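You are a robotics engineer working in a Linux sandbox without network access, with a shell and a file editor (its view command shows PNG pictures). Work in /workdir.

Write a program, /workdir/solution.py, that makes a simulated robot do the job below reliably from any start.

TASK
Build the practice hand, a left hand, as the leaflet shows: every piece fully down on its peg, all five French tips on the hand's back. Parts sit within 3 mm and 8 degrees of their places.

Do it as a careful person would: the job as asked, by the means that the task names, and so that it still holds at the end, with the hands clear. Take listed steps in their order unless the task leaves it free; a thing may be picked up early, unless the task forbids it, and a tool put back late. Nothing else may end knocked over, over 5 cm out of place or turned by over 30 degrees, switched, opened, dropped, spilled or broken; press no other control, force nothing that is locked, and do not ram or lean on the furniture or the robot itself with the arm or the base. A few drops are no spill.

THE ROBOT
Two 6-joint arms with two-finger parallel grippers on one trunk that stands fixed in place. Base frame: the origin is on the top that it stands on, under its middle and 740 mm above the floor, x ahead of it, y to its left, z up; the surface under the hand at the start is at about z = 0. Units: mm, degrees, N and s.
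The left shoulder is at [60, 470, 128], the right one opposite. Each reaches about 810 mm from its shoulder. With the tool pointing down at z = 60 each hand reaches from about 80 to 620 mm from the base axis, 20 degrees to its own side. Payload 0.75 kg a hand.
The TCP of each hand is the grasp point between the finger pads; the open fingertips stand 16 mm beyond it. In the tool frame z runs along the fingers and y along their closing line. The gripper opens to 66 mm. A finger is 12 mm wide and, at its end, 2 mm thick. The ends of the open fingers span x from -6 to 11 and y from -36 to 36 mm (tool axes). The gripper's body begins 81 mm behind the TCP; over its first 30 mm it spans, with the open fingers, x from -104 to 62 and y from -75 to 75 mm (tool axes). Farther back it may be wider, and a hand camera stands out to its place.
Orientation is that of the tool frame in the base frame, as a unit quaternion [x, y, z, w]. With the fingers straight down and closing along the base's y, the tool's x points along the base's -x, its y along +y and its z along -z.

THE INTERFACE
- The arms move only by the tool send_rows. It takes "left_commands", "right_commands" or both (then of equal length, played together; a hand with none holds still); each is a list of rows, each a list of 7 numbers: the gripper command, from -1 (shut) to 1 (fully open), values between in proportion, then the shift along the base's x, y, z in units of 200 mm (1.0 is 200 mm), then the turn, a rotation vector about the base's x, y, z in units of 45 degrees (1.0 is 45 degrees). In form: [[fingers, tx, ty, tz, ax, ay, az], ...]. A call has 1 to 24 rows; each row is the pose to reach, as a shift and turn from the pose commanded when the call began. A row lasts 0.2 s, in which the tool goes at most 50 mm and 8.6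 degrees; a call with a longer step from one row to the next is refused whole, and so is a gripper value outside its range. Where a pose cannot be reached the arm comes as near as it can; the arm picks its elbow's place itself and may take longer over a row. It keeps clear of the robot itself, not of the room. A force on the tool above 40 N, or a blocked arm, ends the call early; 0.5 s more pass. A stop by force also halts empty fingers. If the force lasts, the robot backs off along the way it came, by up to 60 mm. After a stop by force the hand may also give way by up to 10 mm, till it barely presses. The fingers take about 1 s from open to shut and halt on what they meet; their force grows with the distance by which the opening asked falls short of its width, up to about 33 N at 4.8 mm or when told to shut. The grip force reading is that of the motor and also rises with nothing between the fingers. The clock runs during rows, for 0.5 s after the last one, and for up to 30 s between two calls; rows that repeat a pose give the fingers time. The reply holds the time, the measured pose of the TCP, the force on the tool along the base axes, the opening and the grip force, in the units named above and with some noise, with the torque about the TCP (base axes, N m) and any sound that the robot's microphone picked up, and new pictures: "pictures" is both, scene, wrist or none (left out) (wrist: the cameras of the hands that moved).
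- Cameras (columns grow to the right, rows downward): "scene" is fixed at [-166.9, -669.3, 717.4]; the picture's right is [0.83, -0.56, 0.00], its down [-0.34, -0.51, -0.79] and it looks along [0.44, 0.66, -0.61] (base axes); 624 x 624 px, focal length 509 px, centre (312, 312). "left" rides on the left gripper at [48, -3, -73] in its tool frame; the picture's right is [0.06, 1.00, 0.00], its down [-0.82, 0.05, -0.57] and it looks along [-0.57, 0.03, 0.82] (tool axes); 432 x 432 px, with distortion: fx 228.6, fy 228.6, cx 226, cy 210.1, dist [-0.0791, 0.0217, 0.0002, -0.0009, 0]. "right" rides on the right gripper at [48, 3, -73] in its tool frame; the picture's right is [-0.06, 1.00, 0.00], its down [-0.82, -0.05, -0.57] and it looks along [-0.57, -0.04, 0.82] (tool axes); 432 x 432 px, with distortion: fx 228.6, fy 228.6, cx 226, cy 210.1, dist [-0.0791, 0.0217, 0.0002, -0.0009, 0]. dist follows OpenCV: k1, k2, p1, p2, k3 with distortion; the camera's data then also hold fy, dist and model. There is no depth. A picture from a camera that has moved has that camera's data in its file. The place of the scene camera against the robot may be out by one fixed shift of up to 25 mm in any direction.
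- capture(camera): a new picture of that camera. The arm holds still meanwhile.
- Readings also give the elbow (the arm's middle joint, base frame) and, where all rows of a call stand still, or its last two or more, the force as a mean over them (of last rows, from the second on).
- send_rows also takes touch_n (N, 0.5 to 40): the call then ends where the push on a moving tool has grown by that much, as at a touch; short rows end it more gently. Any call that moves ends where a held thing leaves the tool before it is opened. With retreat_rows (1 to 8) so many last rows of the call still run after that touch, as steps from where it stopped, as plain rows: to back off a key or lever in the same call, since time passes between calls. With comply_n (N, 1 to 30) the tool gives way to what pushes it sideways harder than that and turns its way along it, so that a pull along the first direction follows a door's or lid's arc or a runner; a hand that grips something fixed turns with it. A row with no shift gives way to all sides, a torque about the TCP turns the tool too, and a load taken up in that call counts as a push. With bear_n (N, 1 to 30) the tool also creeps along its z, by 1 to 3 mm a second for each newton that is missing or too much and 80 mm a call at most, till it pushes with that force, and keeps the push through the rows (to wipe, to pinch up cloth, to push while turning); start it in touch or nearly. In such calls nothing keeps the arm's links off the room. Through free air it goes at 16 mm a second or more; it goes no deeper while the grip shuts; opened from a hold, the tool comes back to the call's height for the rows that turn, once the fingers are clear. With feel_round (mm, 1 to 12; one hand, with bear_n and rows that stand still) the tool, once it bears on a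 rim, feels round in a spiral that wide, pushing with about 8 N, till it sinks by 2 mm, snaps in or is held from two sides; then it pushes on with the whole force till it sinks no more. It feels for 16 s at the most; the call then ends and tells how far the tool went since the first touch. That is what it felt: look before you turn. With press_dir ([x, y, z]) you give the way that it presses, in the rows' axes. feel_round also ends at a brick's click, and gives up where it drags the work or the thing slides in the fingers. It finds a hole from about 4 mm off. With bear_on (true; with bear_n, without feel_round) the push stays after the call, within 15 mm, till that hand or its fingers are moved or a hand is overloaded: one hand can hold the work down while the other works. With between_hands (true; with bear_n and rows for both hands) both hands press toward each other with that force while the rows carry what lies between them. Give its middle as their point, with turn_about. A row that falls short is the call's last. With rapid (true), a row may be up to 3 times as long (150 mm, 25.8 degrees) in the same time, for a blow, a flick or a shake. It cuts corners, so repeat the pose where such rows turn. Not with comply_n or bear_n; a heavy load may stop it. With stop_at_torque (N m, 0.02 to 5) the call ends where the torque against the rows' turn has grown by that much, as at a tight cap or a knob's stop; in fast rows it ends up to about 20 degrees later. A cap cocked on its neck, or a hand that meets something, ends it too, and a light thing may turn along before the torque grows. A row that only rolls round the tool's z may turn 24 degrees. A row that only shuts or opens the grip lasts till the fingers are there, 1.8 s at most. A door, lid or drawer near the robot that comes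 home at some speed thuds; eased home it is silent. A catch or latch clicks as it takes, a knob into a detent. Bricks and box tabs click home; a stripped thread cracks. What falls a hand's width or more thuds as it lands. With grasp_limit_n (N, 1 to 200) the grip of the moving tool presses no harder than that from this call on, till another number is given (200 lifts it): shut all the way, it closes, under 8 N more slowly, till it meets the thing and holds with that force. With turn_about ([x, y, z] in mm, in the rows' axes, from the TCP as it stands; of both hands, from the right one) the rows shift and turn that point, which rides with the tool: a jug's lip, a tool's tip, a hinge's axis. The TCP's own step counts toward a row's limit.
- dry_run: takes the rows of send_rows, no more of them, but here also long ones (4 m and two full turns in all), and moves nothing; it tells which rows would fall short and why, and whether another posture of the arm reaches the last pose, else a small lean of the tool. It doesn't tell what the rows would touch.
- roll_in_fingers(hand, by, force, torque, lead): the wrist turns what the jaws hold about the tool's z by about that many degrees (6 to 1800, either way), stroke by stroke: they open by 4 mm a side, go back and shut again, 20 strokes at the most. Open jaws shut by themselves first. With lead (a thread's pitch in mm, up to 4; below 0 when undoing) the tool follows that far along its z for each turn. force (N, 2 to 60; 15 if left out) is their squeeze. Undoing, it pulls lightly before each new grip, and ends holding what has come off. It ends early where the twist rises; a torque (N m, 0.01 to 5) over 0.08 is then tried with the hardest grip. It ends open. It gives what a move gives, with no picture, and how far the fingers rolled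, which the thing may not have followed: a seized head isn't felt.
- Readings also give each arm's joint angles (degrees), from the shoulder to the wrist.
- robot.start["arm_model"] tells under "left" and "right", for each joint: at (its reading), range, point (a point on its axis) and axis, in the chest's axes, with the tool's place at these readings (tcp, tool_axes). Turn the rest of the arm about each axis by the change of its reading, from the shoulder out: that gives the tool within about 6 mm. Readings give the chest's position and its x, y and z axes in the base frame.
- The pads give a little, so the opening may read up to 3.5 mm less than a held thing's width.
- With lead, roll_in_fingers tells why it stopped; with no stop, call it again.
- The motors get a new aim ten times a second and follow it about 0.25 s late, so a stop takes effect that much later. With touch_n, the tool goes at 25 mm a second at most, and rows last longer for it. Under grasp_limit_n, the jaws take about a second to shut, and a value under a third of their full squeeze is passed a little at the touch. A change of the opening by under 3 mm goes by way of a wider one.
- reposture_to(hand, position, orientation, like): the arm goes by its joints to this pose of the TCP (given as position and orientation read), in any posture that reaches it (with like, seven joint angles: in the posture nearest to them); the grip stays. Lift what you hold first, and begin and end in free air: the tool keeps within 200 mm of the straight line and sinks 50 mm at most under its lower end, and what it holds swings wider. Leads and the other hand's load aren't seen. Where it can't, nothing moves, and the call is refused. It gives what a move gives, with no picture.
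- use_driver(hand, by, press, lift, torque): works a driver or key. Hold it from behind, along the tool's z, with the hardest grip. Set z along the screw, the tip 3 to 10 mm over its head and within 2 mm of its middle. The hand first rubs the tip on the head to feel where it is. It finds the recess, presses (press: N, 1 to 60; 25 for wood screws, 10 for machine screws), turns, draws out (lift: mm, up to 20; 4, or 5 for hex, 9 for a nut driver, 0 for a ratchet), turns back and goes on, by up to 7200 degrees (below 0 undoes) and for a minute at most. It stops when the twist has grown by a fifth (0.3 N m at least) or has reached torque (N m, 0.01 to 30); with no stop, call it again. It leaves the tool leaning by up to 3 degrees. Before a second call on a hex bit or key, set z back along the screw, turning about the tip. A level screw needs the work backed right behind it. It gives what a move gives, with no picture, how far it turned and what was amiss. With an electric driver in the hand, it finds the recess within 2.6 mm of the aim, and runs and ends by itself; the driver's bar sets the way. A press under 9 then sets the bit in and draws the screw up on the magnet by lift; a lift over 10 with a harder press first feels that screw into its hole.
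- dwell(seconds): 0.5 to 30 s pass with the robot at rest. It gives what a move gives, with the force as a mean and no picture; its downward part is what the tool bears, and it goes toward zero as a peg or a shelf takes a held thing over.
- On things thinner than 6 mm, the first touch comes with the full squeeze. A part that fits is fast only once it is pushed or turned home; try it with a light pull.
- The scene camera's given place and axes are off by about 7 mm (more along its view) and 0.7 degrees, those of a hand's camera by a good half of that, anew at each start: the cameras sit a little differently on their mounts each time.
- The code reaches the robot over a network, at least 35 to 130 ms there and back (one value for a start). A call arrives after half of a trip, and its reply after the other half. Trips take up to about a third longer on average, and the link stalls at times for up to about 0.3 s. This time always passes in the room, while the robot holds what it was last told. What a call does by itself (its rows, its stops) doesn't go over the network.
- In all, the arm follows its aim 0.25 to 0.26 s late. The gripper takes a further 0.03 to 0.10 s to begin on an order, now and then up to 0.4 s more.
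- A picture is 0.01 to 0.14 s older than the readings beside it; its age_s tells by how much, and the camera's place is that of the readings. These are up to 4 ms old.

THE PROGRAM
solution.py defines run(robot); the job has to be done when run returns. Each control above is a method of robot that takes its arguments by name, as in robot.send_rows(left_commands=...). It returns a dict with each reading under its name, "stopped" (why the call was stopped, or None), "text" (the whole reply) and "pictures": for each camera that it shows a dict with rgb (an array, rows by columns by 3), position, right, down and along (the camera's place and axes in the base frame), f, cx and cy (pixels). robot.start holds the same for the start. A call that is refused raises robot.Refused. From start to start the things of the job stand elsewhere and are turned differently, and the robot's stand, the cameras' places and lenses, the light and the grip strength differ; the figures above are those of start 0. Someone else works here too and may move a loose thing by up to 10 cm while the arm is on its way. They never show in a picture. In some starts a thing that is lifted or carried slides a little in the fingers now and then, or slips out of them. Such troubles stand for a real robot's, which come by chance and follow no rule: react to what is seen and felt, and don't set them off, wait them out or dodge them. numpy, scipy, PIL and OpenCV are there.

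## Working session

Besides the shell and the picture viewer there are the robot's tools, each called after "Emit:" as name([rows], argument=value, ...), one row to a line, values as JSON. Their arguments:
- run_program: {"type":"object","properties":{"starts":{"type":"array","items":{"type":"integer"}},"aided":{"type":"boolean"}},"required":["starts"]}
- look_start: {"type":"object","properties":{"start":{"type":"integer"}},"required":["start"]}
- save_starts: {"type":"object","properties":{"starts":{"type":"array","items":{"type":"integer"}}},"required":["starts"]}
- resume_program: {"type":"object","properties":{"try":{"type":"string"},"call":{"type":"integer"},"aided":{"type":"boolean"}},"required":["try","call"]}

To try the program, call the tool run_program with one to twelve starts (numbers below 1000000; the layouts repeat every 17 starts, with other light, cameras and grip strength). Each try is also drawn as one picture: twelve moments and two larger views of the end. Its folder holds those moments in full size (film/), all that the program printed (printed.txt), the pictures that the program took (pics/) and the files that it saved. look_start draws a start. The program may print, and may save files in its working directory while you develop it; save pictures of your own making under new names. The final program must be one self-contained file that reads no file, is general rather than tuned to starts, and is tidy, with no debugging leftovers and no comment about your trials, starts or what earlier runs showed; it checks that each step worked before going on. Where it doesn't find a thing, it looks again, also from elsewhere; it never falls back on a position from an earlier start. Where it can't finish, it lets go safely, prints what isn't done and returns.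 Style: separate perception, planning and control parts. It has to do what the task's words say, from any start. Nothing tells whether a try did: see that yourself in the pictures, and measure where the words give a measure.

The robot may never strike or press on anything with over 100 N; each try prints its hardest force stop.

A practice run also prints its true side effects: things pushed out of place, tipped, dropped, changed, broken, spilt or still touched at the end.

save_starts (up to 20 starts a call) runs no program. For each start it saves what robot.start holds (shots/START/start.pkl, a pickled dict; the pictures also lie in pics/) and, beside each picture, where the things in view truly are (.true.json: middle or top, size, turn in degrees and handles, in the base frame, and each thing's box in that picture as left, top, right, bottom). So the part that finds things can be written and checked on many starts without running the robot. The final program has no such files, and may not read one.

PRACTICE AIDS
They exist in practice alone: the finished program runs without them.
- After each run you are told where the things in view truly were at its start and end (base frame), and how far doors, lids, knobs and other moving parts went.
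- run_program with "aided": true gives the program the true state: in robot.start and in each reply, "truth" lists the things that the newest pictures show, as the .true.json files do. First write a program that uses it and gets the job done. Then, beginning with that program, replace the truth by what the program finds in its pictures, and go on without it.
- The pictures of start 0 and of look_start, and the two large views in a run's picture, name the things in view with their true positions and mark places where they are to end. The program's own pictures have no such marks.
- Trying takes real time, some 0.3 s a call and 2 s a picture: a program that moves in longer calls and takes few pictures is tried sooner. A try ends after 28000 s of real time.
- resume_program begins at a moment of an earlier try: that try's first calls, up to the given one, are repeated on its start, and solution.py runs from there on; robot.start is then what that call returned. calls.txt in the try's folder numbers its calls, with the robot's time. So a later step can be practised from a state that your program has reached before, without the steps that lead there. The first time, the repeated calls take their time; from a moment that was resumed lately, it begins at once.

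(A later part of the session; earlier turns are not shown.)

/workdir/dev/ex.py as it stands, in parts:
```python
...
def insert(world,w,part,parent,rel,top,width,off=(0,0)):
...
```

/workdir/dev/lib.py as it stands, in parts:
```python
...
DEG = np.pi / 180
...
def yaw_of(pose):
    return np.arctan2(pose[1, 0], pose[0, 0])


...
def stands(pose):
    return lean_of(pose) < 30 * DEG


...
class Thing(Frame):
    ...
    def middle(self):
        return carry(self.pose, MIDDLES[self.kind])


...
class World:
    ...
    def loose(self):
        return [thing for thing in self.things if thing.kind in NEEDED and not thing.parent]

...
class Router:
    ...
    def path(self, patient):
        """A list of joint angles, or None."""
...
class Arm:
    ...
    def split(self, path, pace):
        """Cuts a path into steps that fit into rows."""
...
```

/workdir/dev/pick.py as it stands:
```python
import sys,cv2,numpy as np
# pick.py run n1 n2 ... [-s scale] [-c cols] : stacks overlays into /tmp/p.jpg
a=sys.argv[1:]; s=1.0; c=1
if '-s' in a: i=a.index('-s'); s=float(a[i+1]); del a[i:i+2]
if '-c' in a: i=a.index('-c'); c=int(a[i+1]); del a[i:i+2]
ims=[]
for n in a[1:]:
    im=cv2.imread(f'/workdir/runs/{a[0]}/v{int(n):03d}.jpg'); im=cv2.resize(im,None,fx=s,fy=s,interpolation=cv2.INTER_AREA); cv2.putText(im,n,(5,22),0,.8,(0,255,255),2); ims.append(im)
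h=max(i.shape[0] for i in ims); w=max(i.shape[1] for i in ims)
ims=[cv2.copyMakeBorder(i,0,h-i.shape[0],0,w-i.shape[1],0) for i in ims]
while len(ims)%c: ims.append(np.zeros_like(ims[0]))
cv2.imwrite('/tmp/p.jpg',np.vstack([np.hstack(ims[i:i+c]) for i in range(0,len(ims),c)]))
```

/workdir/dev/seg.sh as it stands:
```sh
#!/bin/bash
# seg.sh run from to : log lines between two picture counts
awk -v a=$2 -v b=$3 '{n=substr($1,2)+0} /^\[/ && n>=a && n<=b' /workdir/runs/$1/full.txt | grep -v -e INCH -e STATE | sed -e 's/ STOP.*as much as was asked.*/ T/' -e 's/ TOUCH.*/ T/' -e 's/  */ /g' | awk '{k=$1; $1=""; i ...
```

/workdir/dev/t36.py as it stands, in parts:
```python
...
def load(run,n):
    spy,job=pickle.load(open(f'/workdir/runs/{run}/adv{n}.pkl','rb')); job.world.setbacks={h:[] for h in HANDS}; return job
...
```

```bash
cd /workdir && cat dev/t36.py | head -30; cat > dev/t40.py <<'E'
import sys,glob,json; sys.path.insert(0,'/workdir/dev')
from dbg import *
# survey result against the truth
for run in sorted(glob.glob('/workdir/runs/'+sys.argv[1])):
    spy,job=pickle.load(open(run+'/adv1.pkl','rb'))
    from collections import Counter
    c=Counter(p.kind for p in job.world.loose())
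    need=Counter(s.kind for s in job.seats)
    print(run[-11:],len(job.world.loose()),'more',dict(c-need),'less',dict(need-c),[(p.kind[:5],p.middle.round().tolist(),stands(p.pose)) for p in job.world.loose() if p.kind in('palm','wrist piece')])
E
python dev/t40.py '027*'; python dev/pick.py 027_start22 24 25 -s 0.6 -c 1
```

```text
import sys; sys.path.insert(0,'/workdir/dev')
from dbg import *
lib.log=lambda *a,**k: None
def load(run,n):
    spy,job=pickle.load(open(f'/workdir/runs/{run}/adv{n}.pkl','rb')); job.world.setbacks={h:[] for h in HANDS}; return job
def show(tr): return tr and (tr.hand,round(tr.cost,1),carry(tr.grasp.pose,PAD).round(),tr.grasp.pose[:3,2].round(2),tr.end.pose[:3,3].round(),stands(tr.end.pose),tr.openings)
if __name__=='__main__':
  for run,n in (('024_start34',3),('024_start34',4),('024_start34',6),('024_start34',9),('024_start17',4),('023_start0',6)):
    job=load(run,n); w=job.world
    piece=[p for p in w.loose() if p.kind=='palm']
    if not piece: print(run,n,'none'); continue
    piece=piece[0]; t=time.process_time()
    print(run,n,piece.middle.round(),show(Planner(w,piece).to_seat(job.seats[2])),round(time.process_time()-t,1))
027_start18 17 more {} less {} [('palm', [324.0, -250.0, 51.0], np.True_), ('wrist', [299.0, -127.0, 29.0], np.True_)]
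027_start19 17 more {} less {} [('palm', [413.0, -187.0, 51.0], np.True_), ('wrist', [342.0, -95.0, 29.0], np.True_)]
027_start22 17 more {} less {} [('palm', [346.0, -292.0, 51.0], np.True_), ('wrist', [273.0, -128.0, 29.0], np.True_)]
027_start24 17 more {} less {} [('palm', [332.0, -274.0, 51.0], np.True_), ('wrist', [304.0, -134.0, 29.0], np.True_)]
027_start29 17 more {} less {} [('palm', [345.0, -284.0, 51.0], np.True_), ('wrist', [271.0, -140.0, 29.0], np.True_)]
/027_start3 17 more {'fingertip': 1} less {'short joint': 1} [('palm', [300.0, -248.0, 51.0], np.True_), ('wrist', [241.0, -144.0, 29.0], np.True_)]
027_start31 17 more {} less {} [('palm', [312.0, -320.0, 51.0], np.True_), ('wrist', [278.0, -148.0, 29.0], np.True_)]
027_start32 17 more {} less {} [('palm', [318.0, -164.0, 51.0], np.True_), ('wrist', [156.0, -8.0, 29.0], np.True_)]
027_start34 17 more {} less {} [('palm', [437.0, -288.0, 15.0], np.False_), ('wrist', [281.0, -155.0, 29.0], np.True_)]
027_start51 17 more {} less {} [('palm', [438.0, -289.0, 15.0], np.False_), ('wrist', [282.0, -154.0, 29.0], np.True_)]
/027_start6 17 more {'short joint': 1} less {'long joint': 1} [('palm', [371.0, -270.0, 51.0], np.True_), ('wrist', [290.0, -147.0, 29.0], np.True_)]
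/027_start9 17 more {} less {} [('palm', [350.0, -247.0, 51.0], np.True_), ('wrist', [305.0, -123.0, 29.0], np.True_)]
```

View /tmp/p.jpg

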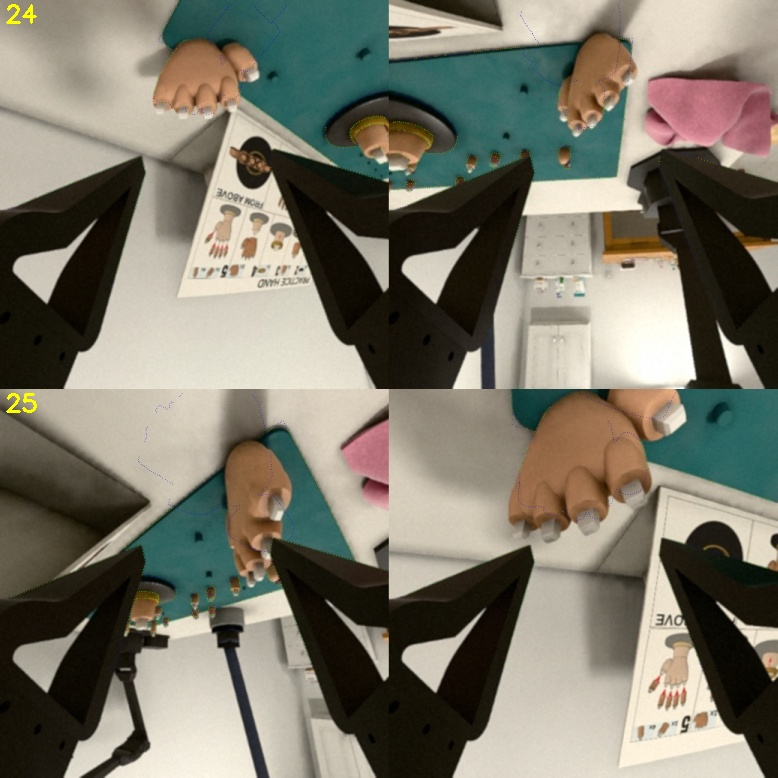

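```bash
cd /workdir && bash dev/seg.sh 027_start19 89 96 260; bash dev/seg.sh 027_start22 220 227 260;  bash dev/seg.sh 027_start24 120 127 260; bash dev/seg.sh 027_start19 118 122 260; bash dev/seg.sh 027_start31 209 216 260; python dev/t35.py '027*' | tail -20
```

```text
[89] MOVE index finger's long joint long joint [276. 407. 21.] True left 2.0 seat |
[90] seen 0.58 | -2.77 -1.29 23.1 | -2.41 -0.68 11.6 | -0.80 0.43 3.2 |
[91] seen 0.67 | -0.37 0.33 14.6 | -0.77 -0.84 7.0 | 0.44 0.48 2.3 | 0.03 0.65 1.5 | -0.22 0.80 1.5 | grasp -0.2 0.8 1.5 0.1 -1.4 0.2 | width 16.5 of 17.5 |
[92] seen 0.59 | held 0.65 |
[93] hold -0.1 0.1 2.1 6.1 -1.4 -9.2 | helper [ 0.44 0.78 -0.45] 0.67 | held 0.72 |
[94] askew 3.3 2.5 -3.5 38.6 -2.2 1.6 1.8 | askew 0.4 0.3 1.4 36.4 -2.2 1.4 -2.2 | TROUBLE the long joint sits badly in the jaws [383. 12. 218.] | held 0.79 |
[95] askew 3.0 -0.4 2.2 20.3 2.5 0.5 2.6 | askew 0.8 0.2 -0.9 26.7 3.2 0.5 0.0 | 0.18 -0.88 23.7 | 0.88 -2.30 9.9 | -1.72 1.34 3.1 | -1.41 -0.23 0.5 | T | down -0.7 -0.5 -1.5 0.4 0.1 -0.4 | long joint None 140 1419 0.77 | thumb tip None 300 1170 0.19 | fingert
[96] MOVE index finger's long joint long joint [120. 98. 21.] True right 1.1 seat |


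[220] MOVE index fingertip fingertip [ 93. 150. 19.] True left 2.6 seat |
[221] seen 0.75 | -0.61 -0.98 25.7 | 1.39 1.33 10.5 | 0.22 0.76 6.0 | -0.00 0.09 1.5 |
[222] seen 0.75 | -0.46 0.03 13.3 | -0.14 0.52 6.3 | -0.37 -0.11 2.8 | 0.43 -0.39 1.0 | grasp 0.4 -0.4 1.0 -0.4 -0.2 0.3 | width 14.2 of 15.8 |
[223] seen 0.46 | held 0.51 |
[224] hold -0.4 -0.5 -1.9 1.4 -2.1 -3.2 | helper [-0.17 0.95 -0.28] 0.37 | held 0.70 |
[225] askew 3.2 2.5 -0.0 35.8 3.3 -0.7 0.3 | askew 0.2 -0.1 -0.9 38.4 2.0 -2.9 -0.8 | TROUBLE the fingertip sits badly in the jaws [267. -50. 272.] | held 0.54 |
[226] askew 3.2 -0.3 -0.3 24.1 4.7 -2.3 0.9 | askew 0.8 0.8 0.8 21.5 3.0 -0.2 1.3 | 0.83 0.77 18.5 | 0.62 0.01 8.3 | -0.18 -0.62 4.2 | -0.47 -0.54 1.7 | -0.62 0.45 0.7 | T | down 0.1 0.2 0.7 0.2 0.3 -0.3 | fingertip None 76 1097 0.66 |
[227] MOVE index fingertip fingertip [167. 78. 19.] True right 0.7 seat |


[120] MOVE middle finger's short joint short joint [264. 395. 13.] True left 1.3 seat |
[121] seen 0.86 | -0.67 0.80 25.0 | -0.87 -0.67 10.8 | -0.22 0.05 4.8 | -0.13 -0.31 1.8 |
[122] seen 0.87 | -0.18 -0.17 13.4 | 0.52 0.91 5.0 | 1.10 -0.25 1.1 | 0.65 -0.40 0.9 | grasp 0.6 -0.4 0.9 0.1 -0.9 0.4 | width 14.8 of 16.5 |
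[123] seen 0.76 | held 0.77 |
[124] hold -0.1 -0.1 1.1 -4.7 -0.9 13.9 | helper [ 0.48 0.83 -0.28] 0.82 | held 0.87 |
[125] askew 2.3 0.8 -0.4 37.3 1.2 -1.9 -2.6 | askew 0.6 -1.6 0.9 39.2 1.0 -1.6 -0.2 | TROUBLE the short joint sits badly in the jaws [277. -10. 258.] | held 0.92 |
[126] askew 0.7 0.1 0.4 26.3 2.4 0.0 0.7 | askew 0.7 0.1 0.4 26.3 2.4 0.0 0.7 | 0.13 0.35 23.3 | 0.94 -3.50 12.5 | 0.62 -0.71 5.3 | 0.52 -0.35 3.1 | 0.32 -0.50 2.0 | 0.22 0.43 0.2 | T | down 0.5 0.4 0.8 -0.4 -0.6 0.5 | short joint None 80 1230 0.88 |
[127] MOVE middle finger's short joint short joint [159. 30. 19.] True right 0.2 seat |


[118] MOVE ring finger's short joint short joint [412. 352. 19.] True left 1.2 seat |
[119] seen 0.00 | TROUBLE the short joint is no longer there [406. 354. 72.] | short joint None 0 505 0.77 | fingertip None 272 363 0.33 |
[120] short joint None 116 1139 0.80 |
[121] MOVE ring finger's short joint short joint [257. 43. 19.] True left 0.8 seat |
[122] seen 0.80 | -2.30 0.53 26.1 | -0.64 -0.22 11.8 | -1.54 -0.12 7.3 | -0.40 -0.14 2.3 |


[209] MOVE index fingertip fingertip [260. 192. 13.] False right 2.5 True |
[210] seen 0.76 | -3.52 1.15 22.3 | 2.32 1.80 7.3 | 0.13 -1.20 4.2 | -0.39 -0.76 2.1 |
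[211] seen 0.73 | -0.52 -0.52 13.5 | -1.48 0.31 5.9 | 0.57 0.86 1.6 | 0.59 -0.17 1.0 | grasp 0.6 -0.2 1.0 1.8 -0.6 0.1 | width 14.9 of 16.5 |
[212] seen 0.54 | held 0.65 |
[213] hold -1.9 -0.1 0.8 -9.7 -2.3 5.5 | no way [ 80. 52. 54. -38. 42. 52.] [35. 27. 99. 23. 95. 30.] [18, -12] | TROUBLE the right arm finds no way [254. 183. 47.] | held 0.69 |
[214] askew 2.9 -0.9 -2.6 27.8 -2.9 -2.8 -5.3 | askew 0.3 -0.0 1.0 24.6 -3.1 -3.7 -2.3 | -0.05 1.00 21.6 | -0.21 0.45 8.2 | -0.16 1.25 3.6 | 0.79 0.55 0.5 | T | down 0.1 -1.3 -0.1 -0.8 -0.6 -0.2 | fingertip None -4 968 0.77 |
[215] MOVE index fingertip fingertip [ 254. -229. 19.] True right 0.8 seat |
[216] seen 0.75 | -0.32 -0.31 26.0 | 0.97 -1.89 10.3 | 0.76 0.01 5.1 | -0.53 0.33 2.2 |

210 1.2380952380952381
az 0:22(1.45,1) 10:17(1.35,0) 20:46(1.20,0) 30:44(1.07,0) 45:49(1.27,0) 60:27(1.26,0) 75:5(1.40,0)
own 0:16(1.25,0) 15:14(1.21,0) 25:46(1.33,1) 35:75(1.15,0) 45:47(1.32,0) 55:12(1.17,0)
help 60:17(1.12,0) 70:174(1.25,1) 80:19(1.26,0)
z 0:5(2.00,1) 60:9(1.22,0) 130:57(1.33,0) 190:90(1.14,0) 230:49(1.22,0)
[[ 4.  3. 35. 75. 41.]]
```

```bash
cd /workdir && cat src/k_control.py
```

```text
# ========================================================================================= control


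class Trouble(Exception):
    """A step did not work out."""


class Arm:
    """Turns paths of joint readings into rows, allowing for the joints' sag and friction."""
    FRICTION = np.array([0.28, 0.53, 0.45, 0.2, 0.17, 0.33]) * DEG
    SAG = np.array([0, 0.135, 0.2, 0.65, 0.45, 0]) * DEG

    def __init__(self, robot, world, hand):
        self.robot, self.world, self.hand, self.tool = robot, world, hand, world.tools[hand]
        self.lead, self.asked, self.reply = np.zeros(6), OPEN, robot.start
        self.aim = self.resting(self.joints)

    @property
    def joints(self):
        return self.tool.stance.joints

    @property
    def opening(self):
        return self.tool.stance.opening

    def resting(self, joints):
        """The aim at which the joints rest without friction."""
        return joints - self.SAG * (self.tool.torques(joints) + Tool.USUAL_TORQUE)

    def split(self, path, pace):
        """Cuts a path into steps that fit into rows."""
        steps, last = [], self.joints
        for joints in path:
            count = 1
            while True:
                pieces = np.linspace(last, joints, count + 1)
                poses = [tool_pose(self.hand, piece) for piece in pieces]
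                gaps = np.array([gap_between(a, b) for a, b in zip(poses, poses[1:])])
                excess = (gaps / (pace, 6.3 * DEG)).max()
                if excess <= 1:
                    break
                count = max(count + 1, int(count * excess))
            steps, last = steps + list(pieces[1:]), joints
        return steps

    def play(self, steps, **options):
        """One call, with a row for each step."""
        last, before, aims = self.joints, self.joints, []
        for joints in steps:
            self.lead, last = np.clip(self.lead + (joints - last) / (0.04 * DEG), -1, 1), joints
            aims.append(self.resting(joints) + self.FRICTION * self.lead)
        reply = self.send(aims, **options)
        excess = self.aim - self.resting(self.joints)
        sliding = (self.joints - before) * self.lead > 0.15 * DEG
        expected = np.where(sliding, self.FRICTION * self.lead, np.clip(excess, -self.FRICTION, self.FRICTION))
        self.aim = self.aim - (excess - expected) * (1.0 if reply["stopped"] or abs(last - before).max() > 3 * DEG else 0.7)
        return reply

    def send(self, aims, **options):
        """One call, with a row for each aim of the joints."""
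        start, rows = tool_pose(self.hand, self.aim), []
        far, angle = gap_between(start, tool_pose(self.hand, aims[0]))
        lead_in = np.linspace(self.aim, aims[0], int(max(far / 45, angle / (8 * DEG))) + 2)[1:-1]
        for pose in (tool_pose(self.hand, aim) for aim in (*lead_in, *aims)):
            swing = Rotation.from_matrix(pose[:3, :3] @ start[:3, :3].T).as_rotvec() / (45 * DEG)
            rows.append([2 * self.asked / OPEN - 1, *(pose[:3, 3] - start[:3, 3]) / 200, *swing])
        try:
            self.reply = self.robot.send_rows(**{self.hand + "_commands": np.array(rows, float).tolist()}, **options)
        except self.robot.Refused as refusal:
            raise Trouble(f"a move was refused: {refusal}") from refusal
        self.aim = aims[-1]
        for hand in HANDS:
            joints, coarse = joints_for(hand, read_pose(self.reply, hand)), read_joints(self.reply, hand)
            self.world.note(hand, joints if np.allclose(joints, coarse, atol=DEG) else coarse, self.reply[hand + "_gripper_width"])
        return self.reply

    def follow(self, path, pace=34.0, **options):
        """Goes along a path and comes to rest. Returns why it was stopped, if it was."""
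        steps = self.split(path, pace)
        steps.append(steps[-1])
        while steps:
            turned = np.cumsum([gap_between(tool_pose(self.hand, a), tool_pose(self.hand, b))[1] for a, b in zip([self.joints] + steps, steps)])
            count = min(22, int(np.sum(turned < 150 * DEG)))
            reply, steps = self.play(steps[:count], **options), steps[count:]
            if reply["stopped"]:
                return reply["stopped"]
        return None

    def glide(self, pose, pace=15.0, **options):
        """Moves the tool along a straight line."""
        start = self.tool.pose
        far, angle = gap_between(start, pose)
        count = int(max(far / pace, angle / (5 * DEG))) + 1
        path = [self.tool.readings_for(blend(start, pose, n / count), nearby=True) for n in range(1, count + 1)]
        if np.isnan(path).any():
            raise Trouble("a pose is out of reach")
        return self.follow(path, **options)

    def fingers(self, opening, **options):
        self.asked = float(np.clip(opening, 0, OPEN))
        return self.send([self.aim] * 2, **options)

    def look(self):
        """A view from the hand's camera, taken together with the readings."""
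        return self.world.view(self.hand, self.send([self.aim], pictures="wrist")["pictures"][self.hand])


class Approach:
    """Brings a frame that rides with the tool down the z axis of a goal.

    The joints stick and slip, so the last part of the way is made by three of them alone, in small steps.
    rider gives the frame in the tool's axes and goal gives a pose in the room, both as now believed.
    """
    TRIOS = ([0, 2, 4], [0, 1, 2], [0, 1, 4], [2, 3, 4])
    PLAY = np.array([0.45, 0.85, 0.48, 0.32, 0.27, 0.53]) * DEG

    def __init__(self, arm, rider, goal):
        self.arm, self.tool, self.rider, self.goal, self.ceiling = arm, arm.tool, rider, goal, np.inf
        levers = self.levers(self.end())
        self.trio = min(self.TRIOS, key=lambda trio: np.linalg.norm(np.linalg.pinv(levers[:, trio])) * (1 + (trio != self.TRIOS[0])))

    def end(self):
        joints = self.tool.readings_for(self.goal() @ inverse(self.rider()), nearby=True)
        if np.isnan(joints).any():
            raise Trouble("a pose is out of reach")
        return joints

    def offset(self):
        """The rider's twist from the goal, in the goal's axes."""
        return twist_of(inverse(self.goal()) @ self.tool.pose @ self.rider())

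    def levers(self, joints):
        """How each joint shifts the rider, in the goal's axes."""
        frames = joint_frames(self.arm.hand, self.tool.bent(joints))
        twists = joint_twists(self.arm.hand, frames)
        return self.goal()[:3, :3].T @ (twists[:3] + np.cross(twists[3:].T, (frames[-1] @ self.rider())[:3, 3]).T)

    def stepped(self, joints, step):
        def place(angles):
            return (inverse(self.goal()) @ self.tool.pose_at(angles) @ self.rider())[:3, 3]
        wanted, joints = place(joints) + step, joints.copy()
        for _ in range(3):
            joints[self.trio] += np.linalg.solve(self.levers(joints)[:, self.trio], wanted - place(joints))
        return joints

    def keep_clear(self, space, opening, heights):
        """Has the three joints take over at the first of these heights that leaves the arm room, or else at the last."""
        self.ceiling = next((height for height in heights if space.room(self.entry(height), opening) > 1), heights[-1])

    def entry(self, height):
        """The joint angles at a height from which the three joints lead down to the goal, or straight above those."""
        joints = self.stepped(self.end(), (0, 0, min(height, self.ceiling)))
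        if height > self.ceiling:
            return self.tool.readings_for(shift(*(height - self.ceiling) * self.goal()[:3, 2]) @ self.tool.pose_at(joints))
        return joints

    def askew(self):
        """The angle by which the rider would miss the goal, coming from here."""
        x, y, z = self.offset()[:3]
        arrival = self.tool.pose_at(self.stepped(self.arm.joints, (-x, -y, -min(z, self.ceiling))))
        return gap_between(arrival, self.tool.pose_at(self.end()))[1]

    def inch(self, step, force):
        """Shifts the rider by a step, of which the part sideways comes first. Says whether it met something."""
        arm, before, aim = self.arm, self.arm.joints, self.arm.aim
        count = int(np.linalg.norm(step) / 4) + 1
        changes = np.array([self.stepped(before, np.multiply(step, (1, 1, n / count))) - before for n in range(1, count + 1)])
        if abs(np.diff(changes, axis=0, prepend=0)).max() > 4 * DEG or not 10 * DEG < (before + changes[-1])[4] < 125 * DEG:
            raise Trouble("the arm is too cramped for fine work")
        back = changes[-1] * arm.lead < 0
        slight = back & (abs(changes[-1]) * np.linalg.norm(self.levers(before) * [[1], [1], [0.2]], axis=0) < 0.3)
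        lead0 = arm.lead.copy()  #dbg
        arm.lead = np.where(back & ~slight, np.sign(changes[-1]), arm.lead)
        jump = self.PLAY * arm.lead * (back & ~slight)
        stopped = arm.send(list(aim + jump + changes * ~slight), touch_n=force)["stopped"]
        if stopped:
            arm.aim = aim + jump + arm.joints - before
        log("INCH", arm.hand, int(bool(stopped)), *np.r_[before / DEG, lead0, changes[-1] * ~slight / DEG, jump / DEG, (arm.joints - before) / DEG].round(3), level=3)  #dbg
        return bool(stopped)

    def close_in(self, height, tolerance, slack=1.5):
        """Comes down to a height, give or take the slack, and centred within the tolerance."""
        if self.offset()[2] > self.ceiling + 7:
            log("      sink to", self.ceiling, level=2)  #dbg
            self.arm.follow([self.entry(self.ceiling)], pace=10, touch_n=20)
        touches = 0
        for n in range(14):
            x, y, z = self.offset()[:3] - (0, 0, height)
            log(f"      {x:.2f} {y:.2f} {z:.1f}", level=2)  #dbg
            if touches > 2 or np.hypot(x, y) < tolerance * max(1, n / 6) and -slack < z < slack:
                break
            share = 0 if -slack < z < 0 else 0.6 if np.hypot(x, y) < 2 * tolerance else 0.4
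            touches += self.inch((-0.7 * x, -0.7 * y, -share * z), 17)

    def press(self, force):
        """Goes on to a little beyond the goal, till it meets something."""
        x, y, z = self.offset()[:3]
        self.inch((-0.6 * x, -0.6 * y, -z - 2.5), force)
```

```bash
cd /workdir && cat > dev/t41.py <<'E'
import sys,glob,json; sys.path.insert(0,'/workdir/dev')
from dbg import *
for run in sorted(glob.glob('/workdir/runs/'+sys.argv[1])):
    L=open(run+'/full.txt').read().split('\n')
    for i,l in enumerate(L):
        if 'does not go on' in l:
            j=next(k for k in range(i,len(L)) if ' STATE ' in L[k]); n=int(L[j].split()[2])
            spy,job=pickle.load(open(f'{run}/adv{n}.pkl','rb'))
            p=[p for p in job.world.loose() if p.under_way]
            k0=max(k for k in range(i) if ' MOVE ' in L[k])
            print(run[-11:],L[k0][:100]); print('   ',[x[6:70] for x in L[k0:i] if ' hold ' in x or 'width' in x])
            print('    believed',[(q.kind,q.middle.round(1).tolist(),round(yaw_of(q.pose)/DEG)) for q in p],'seen',L[j+1][6:60])
            print('    felt',[ ' '.join(x.split()[2:4]) for x in L[k0:i] if ' felt ' in x])
            print('    j5',[x.split()[8] for x in L[k0:i] if ' INCH ' in x][-1])
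E
python dev/t41.py '027*'; grep -n "def \|^[A-Z_]* *=" src/b_models.py; sed -n 60,135p src/b_models.py
```

```text
027_start18 [54] MOVE little finger's long joint long joint [414. 188.  26.] True left 0.6 seat
    ['   width 17.3 of 17.5', '   hold -0.4 0.3 0.7 -0.9 -1.7 -3.1']
    believed [('long joint', [203.4, 13.5, 26.4], 100)] seen    long joint None 44 1922 0.87
    felt ['0.7 0.4', '1.4 1.0', '-2.3 -1.1', '1.5 -0.3', '-0.5 -0.4', '-0.5 -0.1', '1.1 0.2', '-2.0 -2.2', '-0.3 -0.1', '-0.5 -0.2', '-1.0 -0.3', '1.0 0.6', '0.5 0.1', '0.4 -0.2']
    j5 85.553
027_start29 [114] MOVE middle finger's short joint short joint [149. 351.  13.] True left 1.8 seat
    ['    width 15.6 of 16.8', '    hold 0.4 0.1 -1.3 2.5 3.1 0.9']
    believed [('short joint', [197.0, 103.2, 19.0], 40)] seen     short joint None 148 1230 0.84
    felt ['2.2 0.3', '2.4 0.2', '1.6 -1.3', '0.1 0.8', '1.5 1.6', '0.6 -0.1', '2.0 0.3', '1.8 0.6', '1.5 0.8', '1.8 0.7', '0.8 0.7', '0.7 -0.3', '1.8 0.0']
    j5 53.423
/027_start6 [125] MOVE middle finger's short joint short joint [415. 120.  19.] True left 1.8 seat
    ['    width 15.6 of 16.8', '    hold -0.9 -0.0 -0.1 1.7 -1.2 -1.9']
    believed [('short joint', [151.1, -110.3, 19.0], 80)] seen     short joint None 12 1145 0.85
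    felt ['-0.1 -0.7', '-0.1 -1.0', '0.3 -0.2', '0.8 0.4', '1.2 1.5', '-1.0 -0.5', '-0.7 -0.4', '-0.4 -0.7', '1.2 0.2', '-0.0 -0.9', '-1.4 -0.2', '1.6 0.4', '-0.3 -0.6', '-0.2 -0.5', '1.1 0.9', '0.8 0.7', '0.3 0.1', '-3.4 -0.8', '1.7 0.1', '2.0 0.9', '1.2 -0.0', '-1.2 -0.9', '1.7 0.3']
    j5 85.675
/027_start9 [96] MOVE middle finger's long joint long joint [248. 186.  26.] True left 1.3 seat
    ['   width 15.9 of 17.5', '    hold 0.0 0.1 1.1 2.2 2.2 3.2']
    believed [('long joint', [223.0, -139.0, 26.4], -100)] seen     long joint None 80 1897 0.86
    felt ['-0.9 -1.1', '-0.9 -1.1', '0.2 -0.2', '0.2 -0.2', '0.3 -1.0', '-0.8 0.3', '1.6 0.1', '2.2 1.0', '4.5 1.8', '-0.5 0.4', '0.6 1.1', '-0.4 0.6', '0.1 0.9', '0.1 -0.5', '-0.4 -0.5', '0.1 -0.3', '-0.2 -0.3', '0.3 -0.3', '3.0 1.5', '0.5 -0.7', '0.1 0.4', '0.8 0.6', '2.7 1.4', '-0.8 0.3', '-0.3 0.1']
    j5 79.058
/027_start9 [163] MOVE ring finger's short joint short joint [465. 320.  13.] True left 1.1 seat
    ['    width 15.4 of 16.5', '    hold 0.2 0.0 0.3 3.4 -3.3 4.3']
    believed [('short joint', [181.2, -88.8, 19.0], 80)] seen     short joint None -12 1204 0.85
    felt ['1.2 0.5', '0.4 -0.0', '-3.9 -1.0', '-0.9 -0.7', '-0.8 0.0', '-1.0 -0.0', '-1.1 -0.3', '-4.4 -0.8', '-0.1 0.9', '-0.1 0.9', '-0.3 0.8', '-5.2 -1.4', '0.4 1.0', '0.7 1.2', '0.6 1.9', '-0.1 -0.4', '0.4 0.0', '0.9 0.8', '1.0 -0.0', '-0.5 -0.8', '-3.1 -1.4', '-2.2 -0.2', '-0.9 -0.1', '-0.5 0.1']
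    j5 80.406
7:STUDS = [(x, y, 8, 3) for x in (100, 15.5, -69) for y in (118, 174, 230, 286)]
10:KNUCKLES = [shift(x, 0, z) @ turn(1, splay * DEG)
12:THUMB_ROOT = shift(54, 0, 44) @ turn(1, 26.7 * DEG)
18:    def __init__(self, points, stuff=GREY, traced=True):
24:    def entry(self, eye, rays):
34:    def distance(self, points):
39:def oval(a, b, z, x=0.0, y=0.0, power=2.28, count=28):
45:def loft(rings, **style):
49:def box(xs, ys, zs):
53:def peg(size, seat):
60:def joint_solids(rings, height, peg_size):
64:def tip_solids(rings, nail, curve):
65:    def patch(rows, across):
72:def palm_solids():
82:def cuff_solids(count=24):
87:def board_solids():
93:SHAPES = {
112:NEEDED = {"wrist piece": 1, "cuff": 1, "palm": 1, "thumb joint": 1, "long joint": 4, "short joint": 4, "thumb tip": 1,
114:EITHER_WAY = ("wrist piece", "cuff", "thumb joint", "long joint", "short joint")
115:SHEET = turn(1, 30 * DEG)
116:LEAFLET = Solid(carry(SHEET, box((0, 8), (-216, 216), (0, 304))))
117:LEAFLET_BLOTS = ((159.5, 189.5, 36, 13), (-19, 24.5, 30, 11), (-131.5, 63.5, 45, 45))
118:MAST = [Solid(loft(((44, 44, 0), (44, 44, 45)), power=2, count=12)),
123:def thinned(points, spacing):
127:def skin_points(solids, spacing):
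137:CLOUDS = {kind: skin_points(solids, {"stand": 14, "palm": 7, "wrist piece": 8}.get(kind, 5))
139:CORNERS = {kind: np.vstack([solid.points for solid in solids]) for kind, solids in SHAPES.items()}
140:HULLS = {kind: Solid(thinned(cloud, 7)) for kind, cloud in CLOUDS.items()}
141:MIDDLES = {kind: cloud.mean(0) for kind, cloud in CLOUDS.items()}
142:CORES = {kind: np.vstack([0.65 * thinned(solid.points, 6) + 0.35 * solid.middle
146:def floor_under(board, points, rim=0.0):
151:def stands(pose):
155:OPEN = 66.0
156:PAD = np.array([3.6, 0, 16.8])
157:JAW_RINGS = ((-1.3, 8.6, 0.05, 1.7, 16.8), (-19.6, 19.1, 5.15, 24.6, -35))
160:def jaw_solids(side):
167:JAWS = {side: jaw_solids(side) for side in (-1, 1)}
def joint_solids(rings, height, peg_size):
    return [Solid(loft(rings[:3]), SKIN), Solid(loft(rings[2:]), SKIN), peg(peg_size, shift(z=height))]


def tip_solids(rings, nail, curve):
    def patch(rows, across):
        return [(u * half, curve * (u * half) ** 2 - back + thick, z)
                for half, back, z in rows for u in across for thick in (0, 0.8)]
    return [Solid(loft(rings), SKIN), Solid(patch(nail[:3], (-1, -0.5, 0, 0.5, 1)), PINK),
            Solid(patch(nail[2:], (-1, -0.5, 0)), WHITE), Solid(patch(nail[2:], (0, 0.5, 1)), WHITE)]


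def palm_solids():
    rings = ((21.9, 17.1, 0), (31.5, 16.6, 18), (40.8, 14.9, 45), (42, 13.1, 62), (39.7, 10.7, 71), (26.7, 4.9, 77, 6.3))
    solids = [Solid(loft(rings, power=2.98, count=36), SKIN)]
    for seat in KNUCKLES:
        knuckle = loft(((9.2, 8.8, -0.2), (10.1, 11.3, -7.2), (10.2, 12.8, -17.2)))
        solids += [Solid(carry(seat, knuckle), SKIN), peg(FINGER_PEG, seat)]
    ball = loft(((11.2, 10.4, -0.3), (14.8, 14.5, -20.3), (11.8, 13.6, -35.3), (4.6, 5.2, -45.3)))
    return solids + [Solid(carry(THUMB_ROOT, ball), SKIN), peg(THUMB_PEG, THUMB_ROOT)]


def cuff_solids(count=24):
    rings = np.array([oval(33.7 - wall, 26.55 - wall, z, power=2, count=count) for wall in (0, 3) for z in (0, 12)])
    return [Solid(rings[:, [n, (n + 1) % count]].reshape(-1, 3), GOLD) for n in range(count)]


def board_solids():
    xs, ys = np.linspace(-0.5, 0.5, 5) * BOARD_SIZE[0], np.linspace(-0.5, 0.5, 9) * BOARD_SIZE[1]
    return [Solid(box(xs[i:i + 2], ys[j:j + 2], (0, BOARD_TOP)), TEAL, i in (0, 3) or j in (0, 7))
            for i in range(4) for j in range(8)]


SHAPES = {
    "board": board_solids(),
    "stand": [Solid(loft(((61.8, 61.8, 0), (61.8, 61.8, 11.3), (50, 50, 15), (30, 30, 17.8)), power=2, count=48), DARK),
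              peg(WRIST_PEG, shift(z=18))],
    "wrist piece": joint_solids(((28, 20.8, 0), (27, 20, 10.9), (26.5, 19.8, 26.1), (24.8, 17.3, 43.5)), 44, WRIST_PEG),
    "cuff": cuff_solids(),
    "palm": palm_solids(),
    "thumb joint": joint_solids(((11.5, 10.4, 0), (11.2, 10.3, 6.9), (10.95, 10.2, 16.5), (11.1, 9.85, 27.5)), 28, THUMB_PEG),
    "long joint": joint_solids(((9.35, 8.9, 0), (9.1, 8.7, 8.9), (9.05, 8.75, 21.4), (8.95, 8.55, 35.7)), 36, FINGER_PEG),
    "short joint": joint_solids(((8.7, 8.3, 0), (8.8, 8.35, 5.2), (8.6, 8.25, 12.5), (8.3, 7.8, 20.8)), 21, FINGER_PEG),
    "fingertip": tip_solids(
        ((8.1, 7.7, 0), (8.45, 7.55, 8.6), (8.1, 7.1, 15.3), (7.05, 5.9, 20.2, 0, -0.15), (5.45, 4.6, 23.2, 0, -0.25),
         (1.1, 1.2, 24.7, 0, -0.3)),
        ((3, 8, 8.3), (6.6, 8.6, 14.4), (6.9, 8.55, 23.6), (6, 8.1, 27.3), (2.6, 8.2, 31)), 0.075),
    "thumb tip": tip_solids(
        ((10.75, 9.75, 0), (11.3, 9.65, 10.2), (10.7, 8.9, 18), (9.1, 6.9, 23.8), (7, 5.35, 27.3), (1, 1, 29)),
        ((4.1, 10.1, 10.1), (8.5, 10.4, 15.6), (8.7, 10.5, 27.3), (7.5, 10.1, 31.5), (3.2, 10.1, 35.5)), 0.05),
}

NEEDED = {"wrist piece": 1, "cuff": 1, "palm": 1, "thumb joint": 1, "long joint": 4, "short joint": 4, "thumb tip": 1,
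          "fingertip": 4}
EITHER_WAY = ("wrist piece", "cuff", "thumb joint", "long joint", "short joint")
SHEET = turn(1, 30 * DEG)
LEAFLET = Solid(carry(SHEET, box((0, 8), (-216, 216), (0, 304))))
LEAFLET_BLOTS = ((159.5, 189.5, 36, 13), (-19, 24.5, 30, 11), (-131.5, 63.5, 45, 45))
MAST = [Solid(loft(((44, 44, 0), (44, 44, 45)), power=2, count=12)),
        Solid(loft(((24, 24, 45), (24, 24, 100, -5)), power=2, count=12)),
        Solid(loft(((24, 24, 100, -5), (24, 24, 470, -170)), power=2, count=12))]


def thinned(points, spacing):
    return points[np.unique(np.round(points / spacing), axis=0, return_index=True)[1]]


def skin_points(solids, spacing):
    """Points all over the solids."""
    points = []
    for solid in solids:
        for a, b, c in solid.points[ConvexHull(solid.points).simplices]:
            count = int(max(np.linalg.norm(a - b), np.linalg.norm(a - c), np.linalg.norm(b - c)) / spacing) + 1
            points += [(a * i + b * j + c * (count - i - j)) / count for i in range(count + 1) for j in range(count + 1 - i)]
    return thinned(np.array(points), spacing)
```

```bash
cd /workdir && cat > /tmp/m.py <<'E'
import cv2,numpy as np
rows=[]
for run,ns in (('027_start29',(115,116,117,118,119,121,139,141)),('027_start18',(55,56,57,58,59,61,79,81)),('027_start6',(126,127,128,129,130,132,149,151)),('027_start9',(164,165,166,167,168,170,187,189)),('027_start9',(97,98,99,100,101,103,120,122))):
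    r=[]
    for n in ns:
        im=cv2.imread(f'/workdir/runs/{run}/v{n:03d}.jpg'); p=cv2.resize(im[190:350,295:405],None,fx=2.2,fy=2.2,interpolation=cv2.INTER_CUBIC); cv2.putText(p,str(n),(5,22),0,.8,(0,255,255),2); r.append(p)
    rows.append(np.hstack(r))
cv2.imwrite('/tmp/p.jpg',np.vstack(rows))
E
python /tmp/m.py
```

```text
(no output)
```

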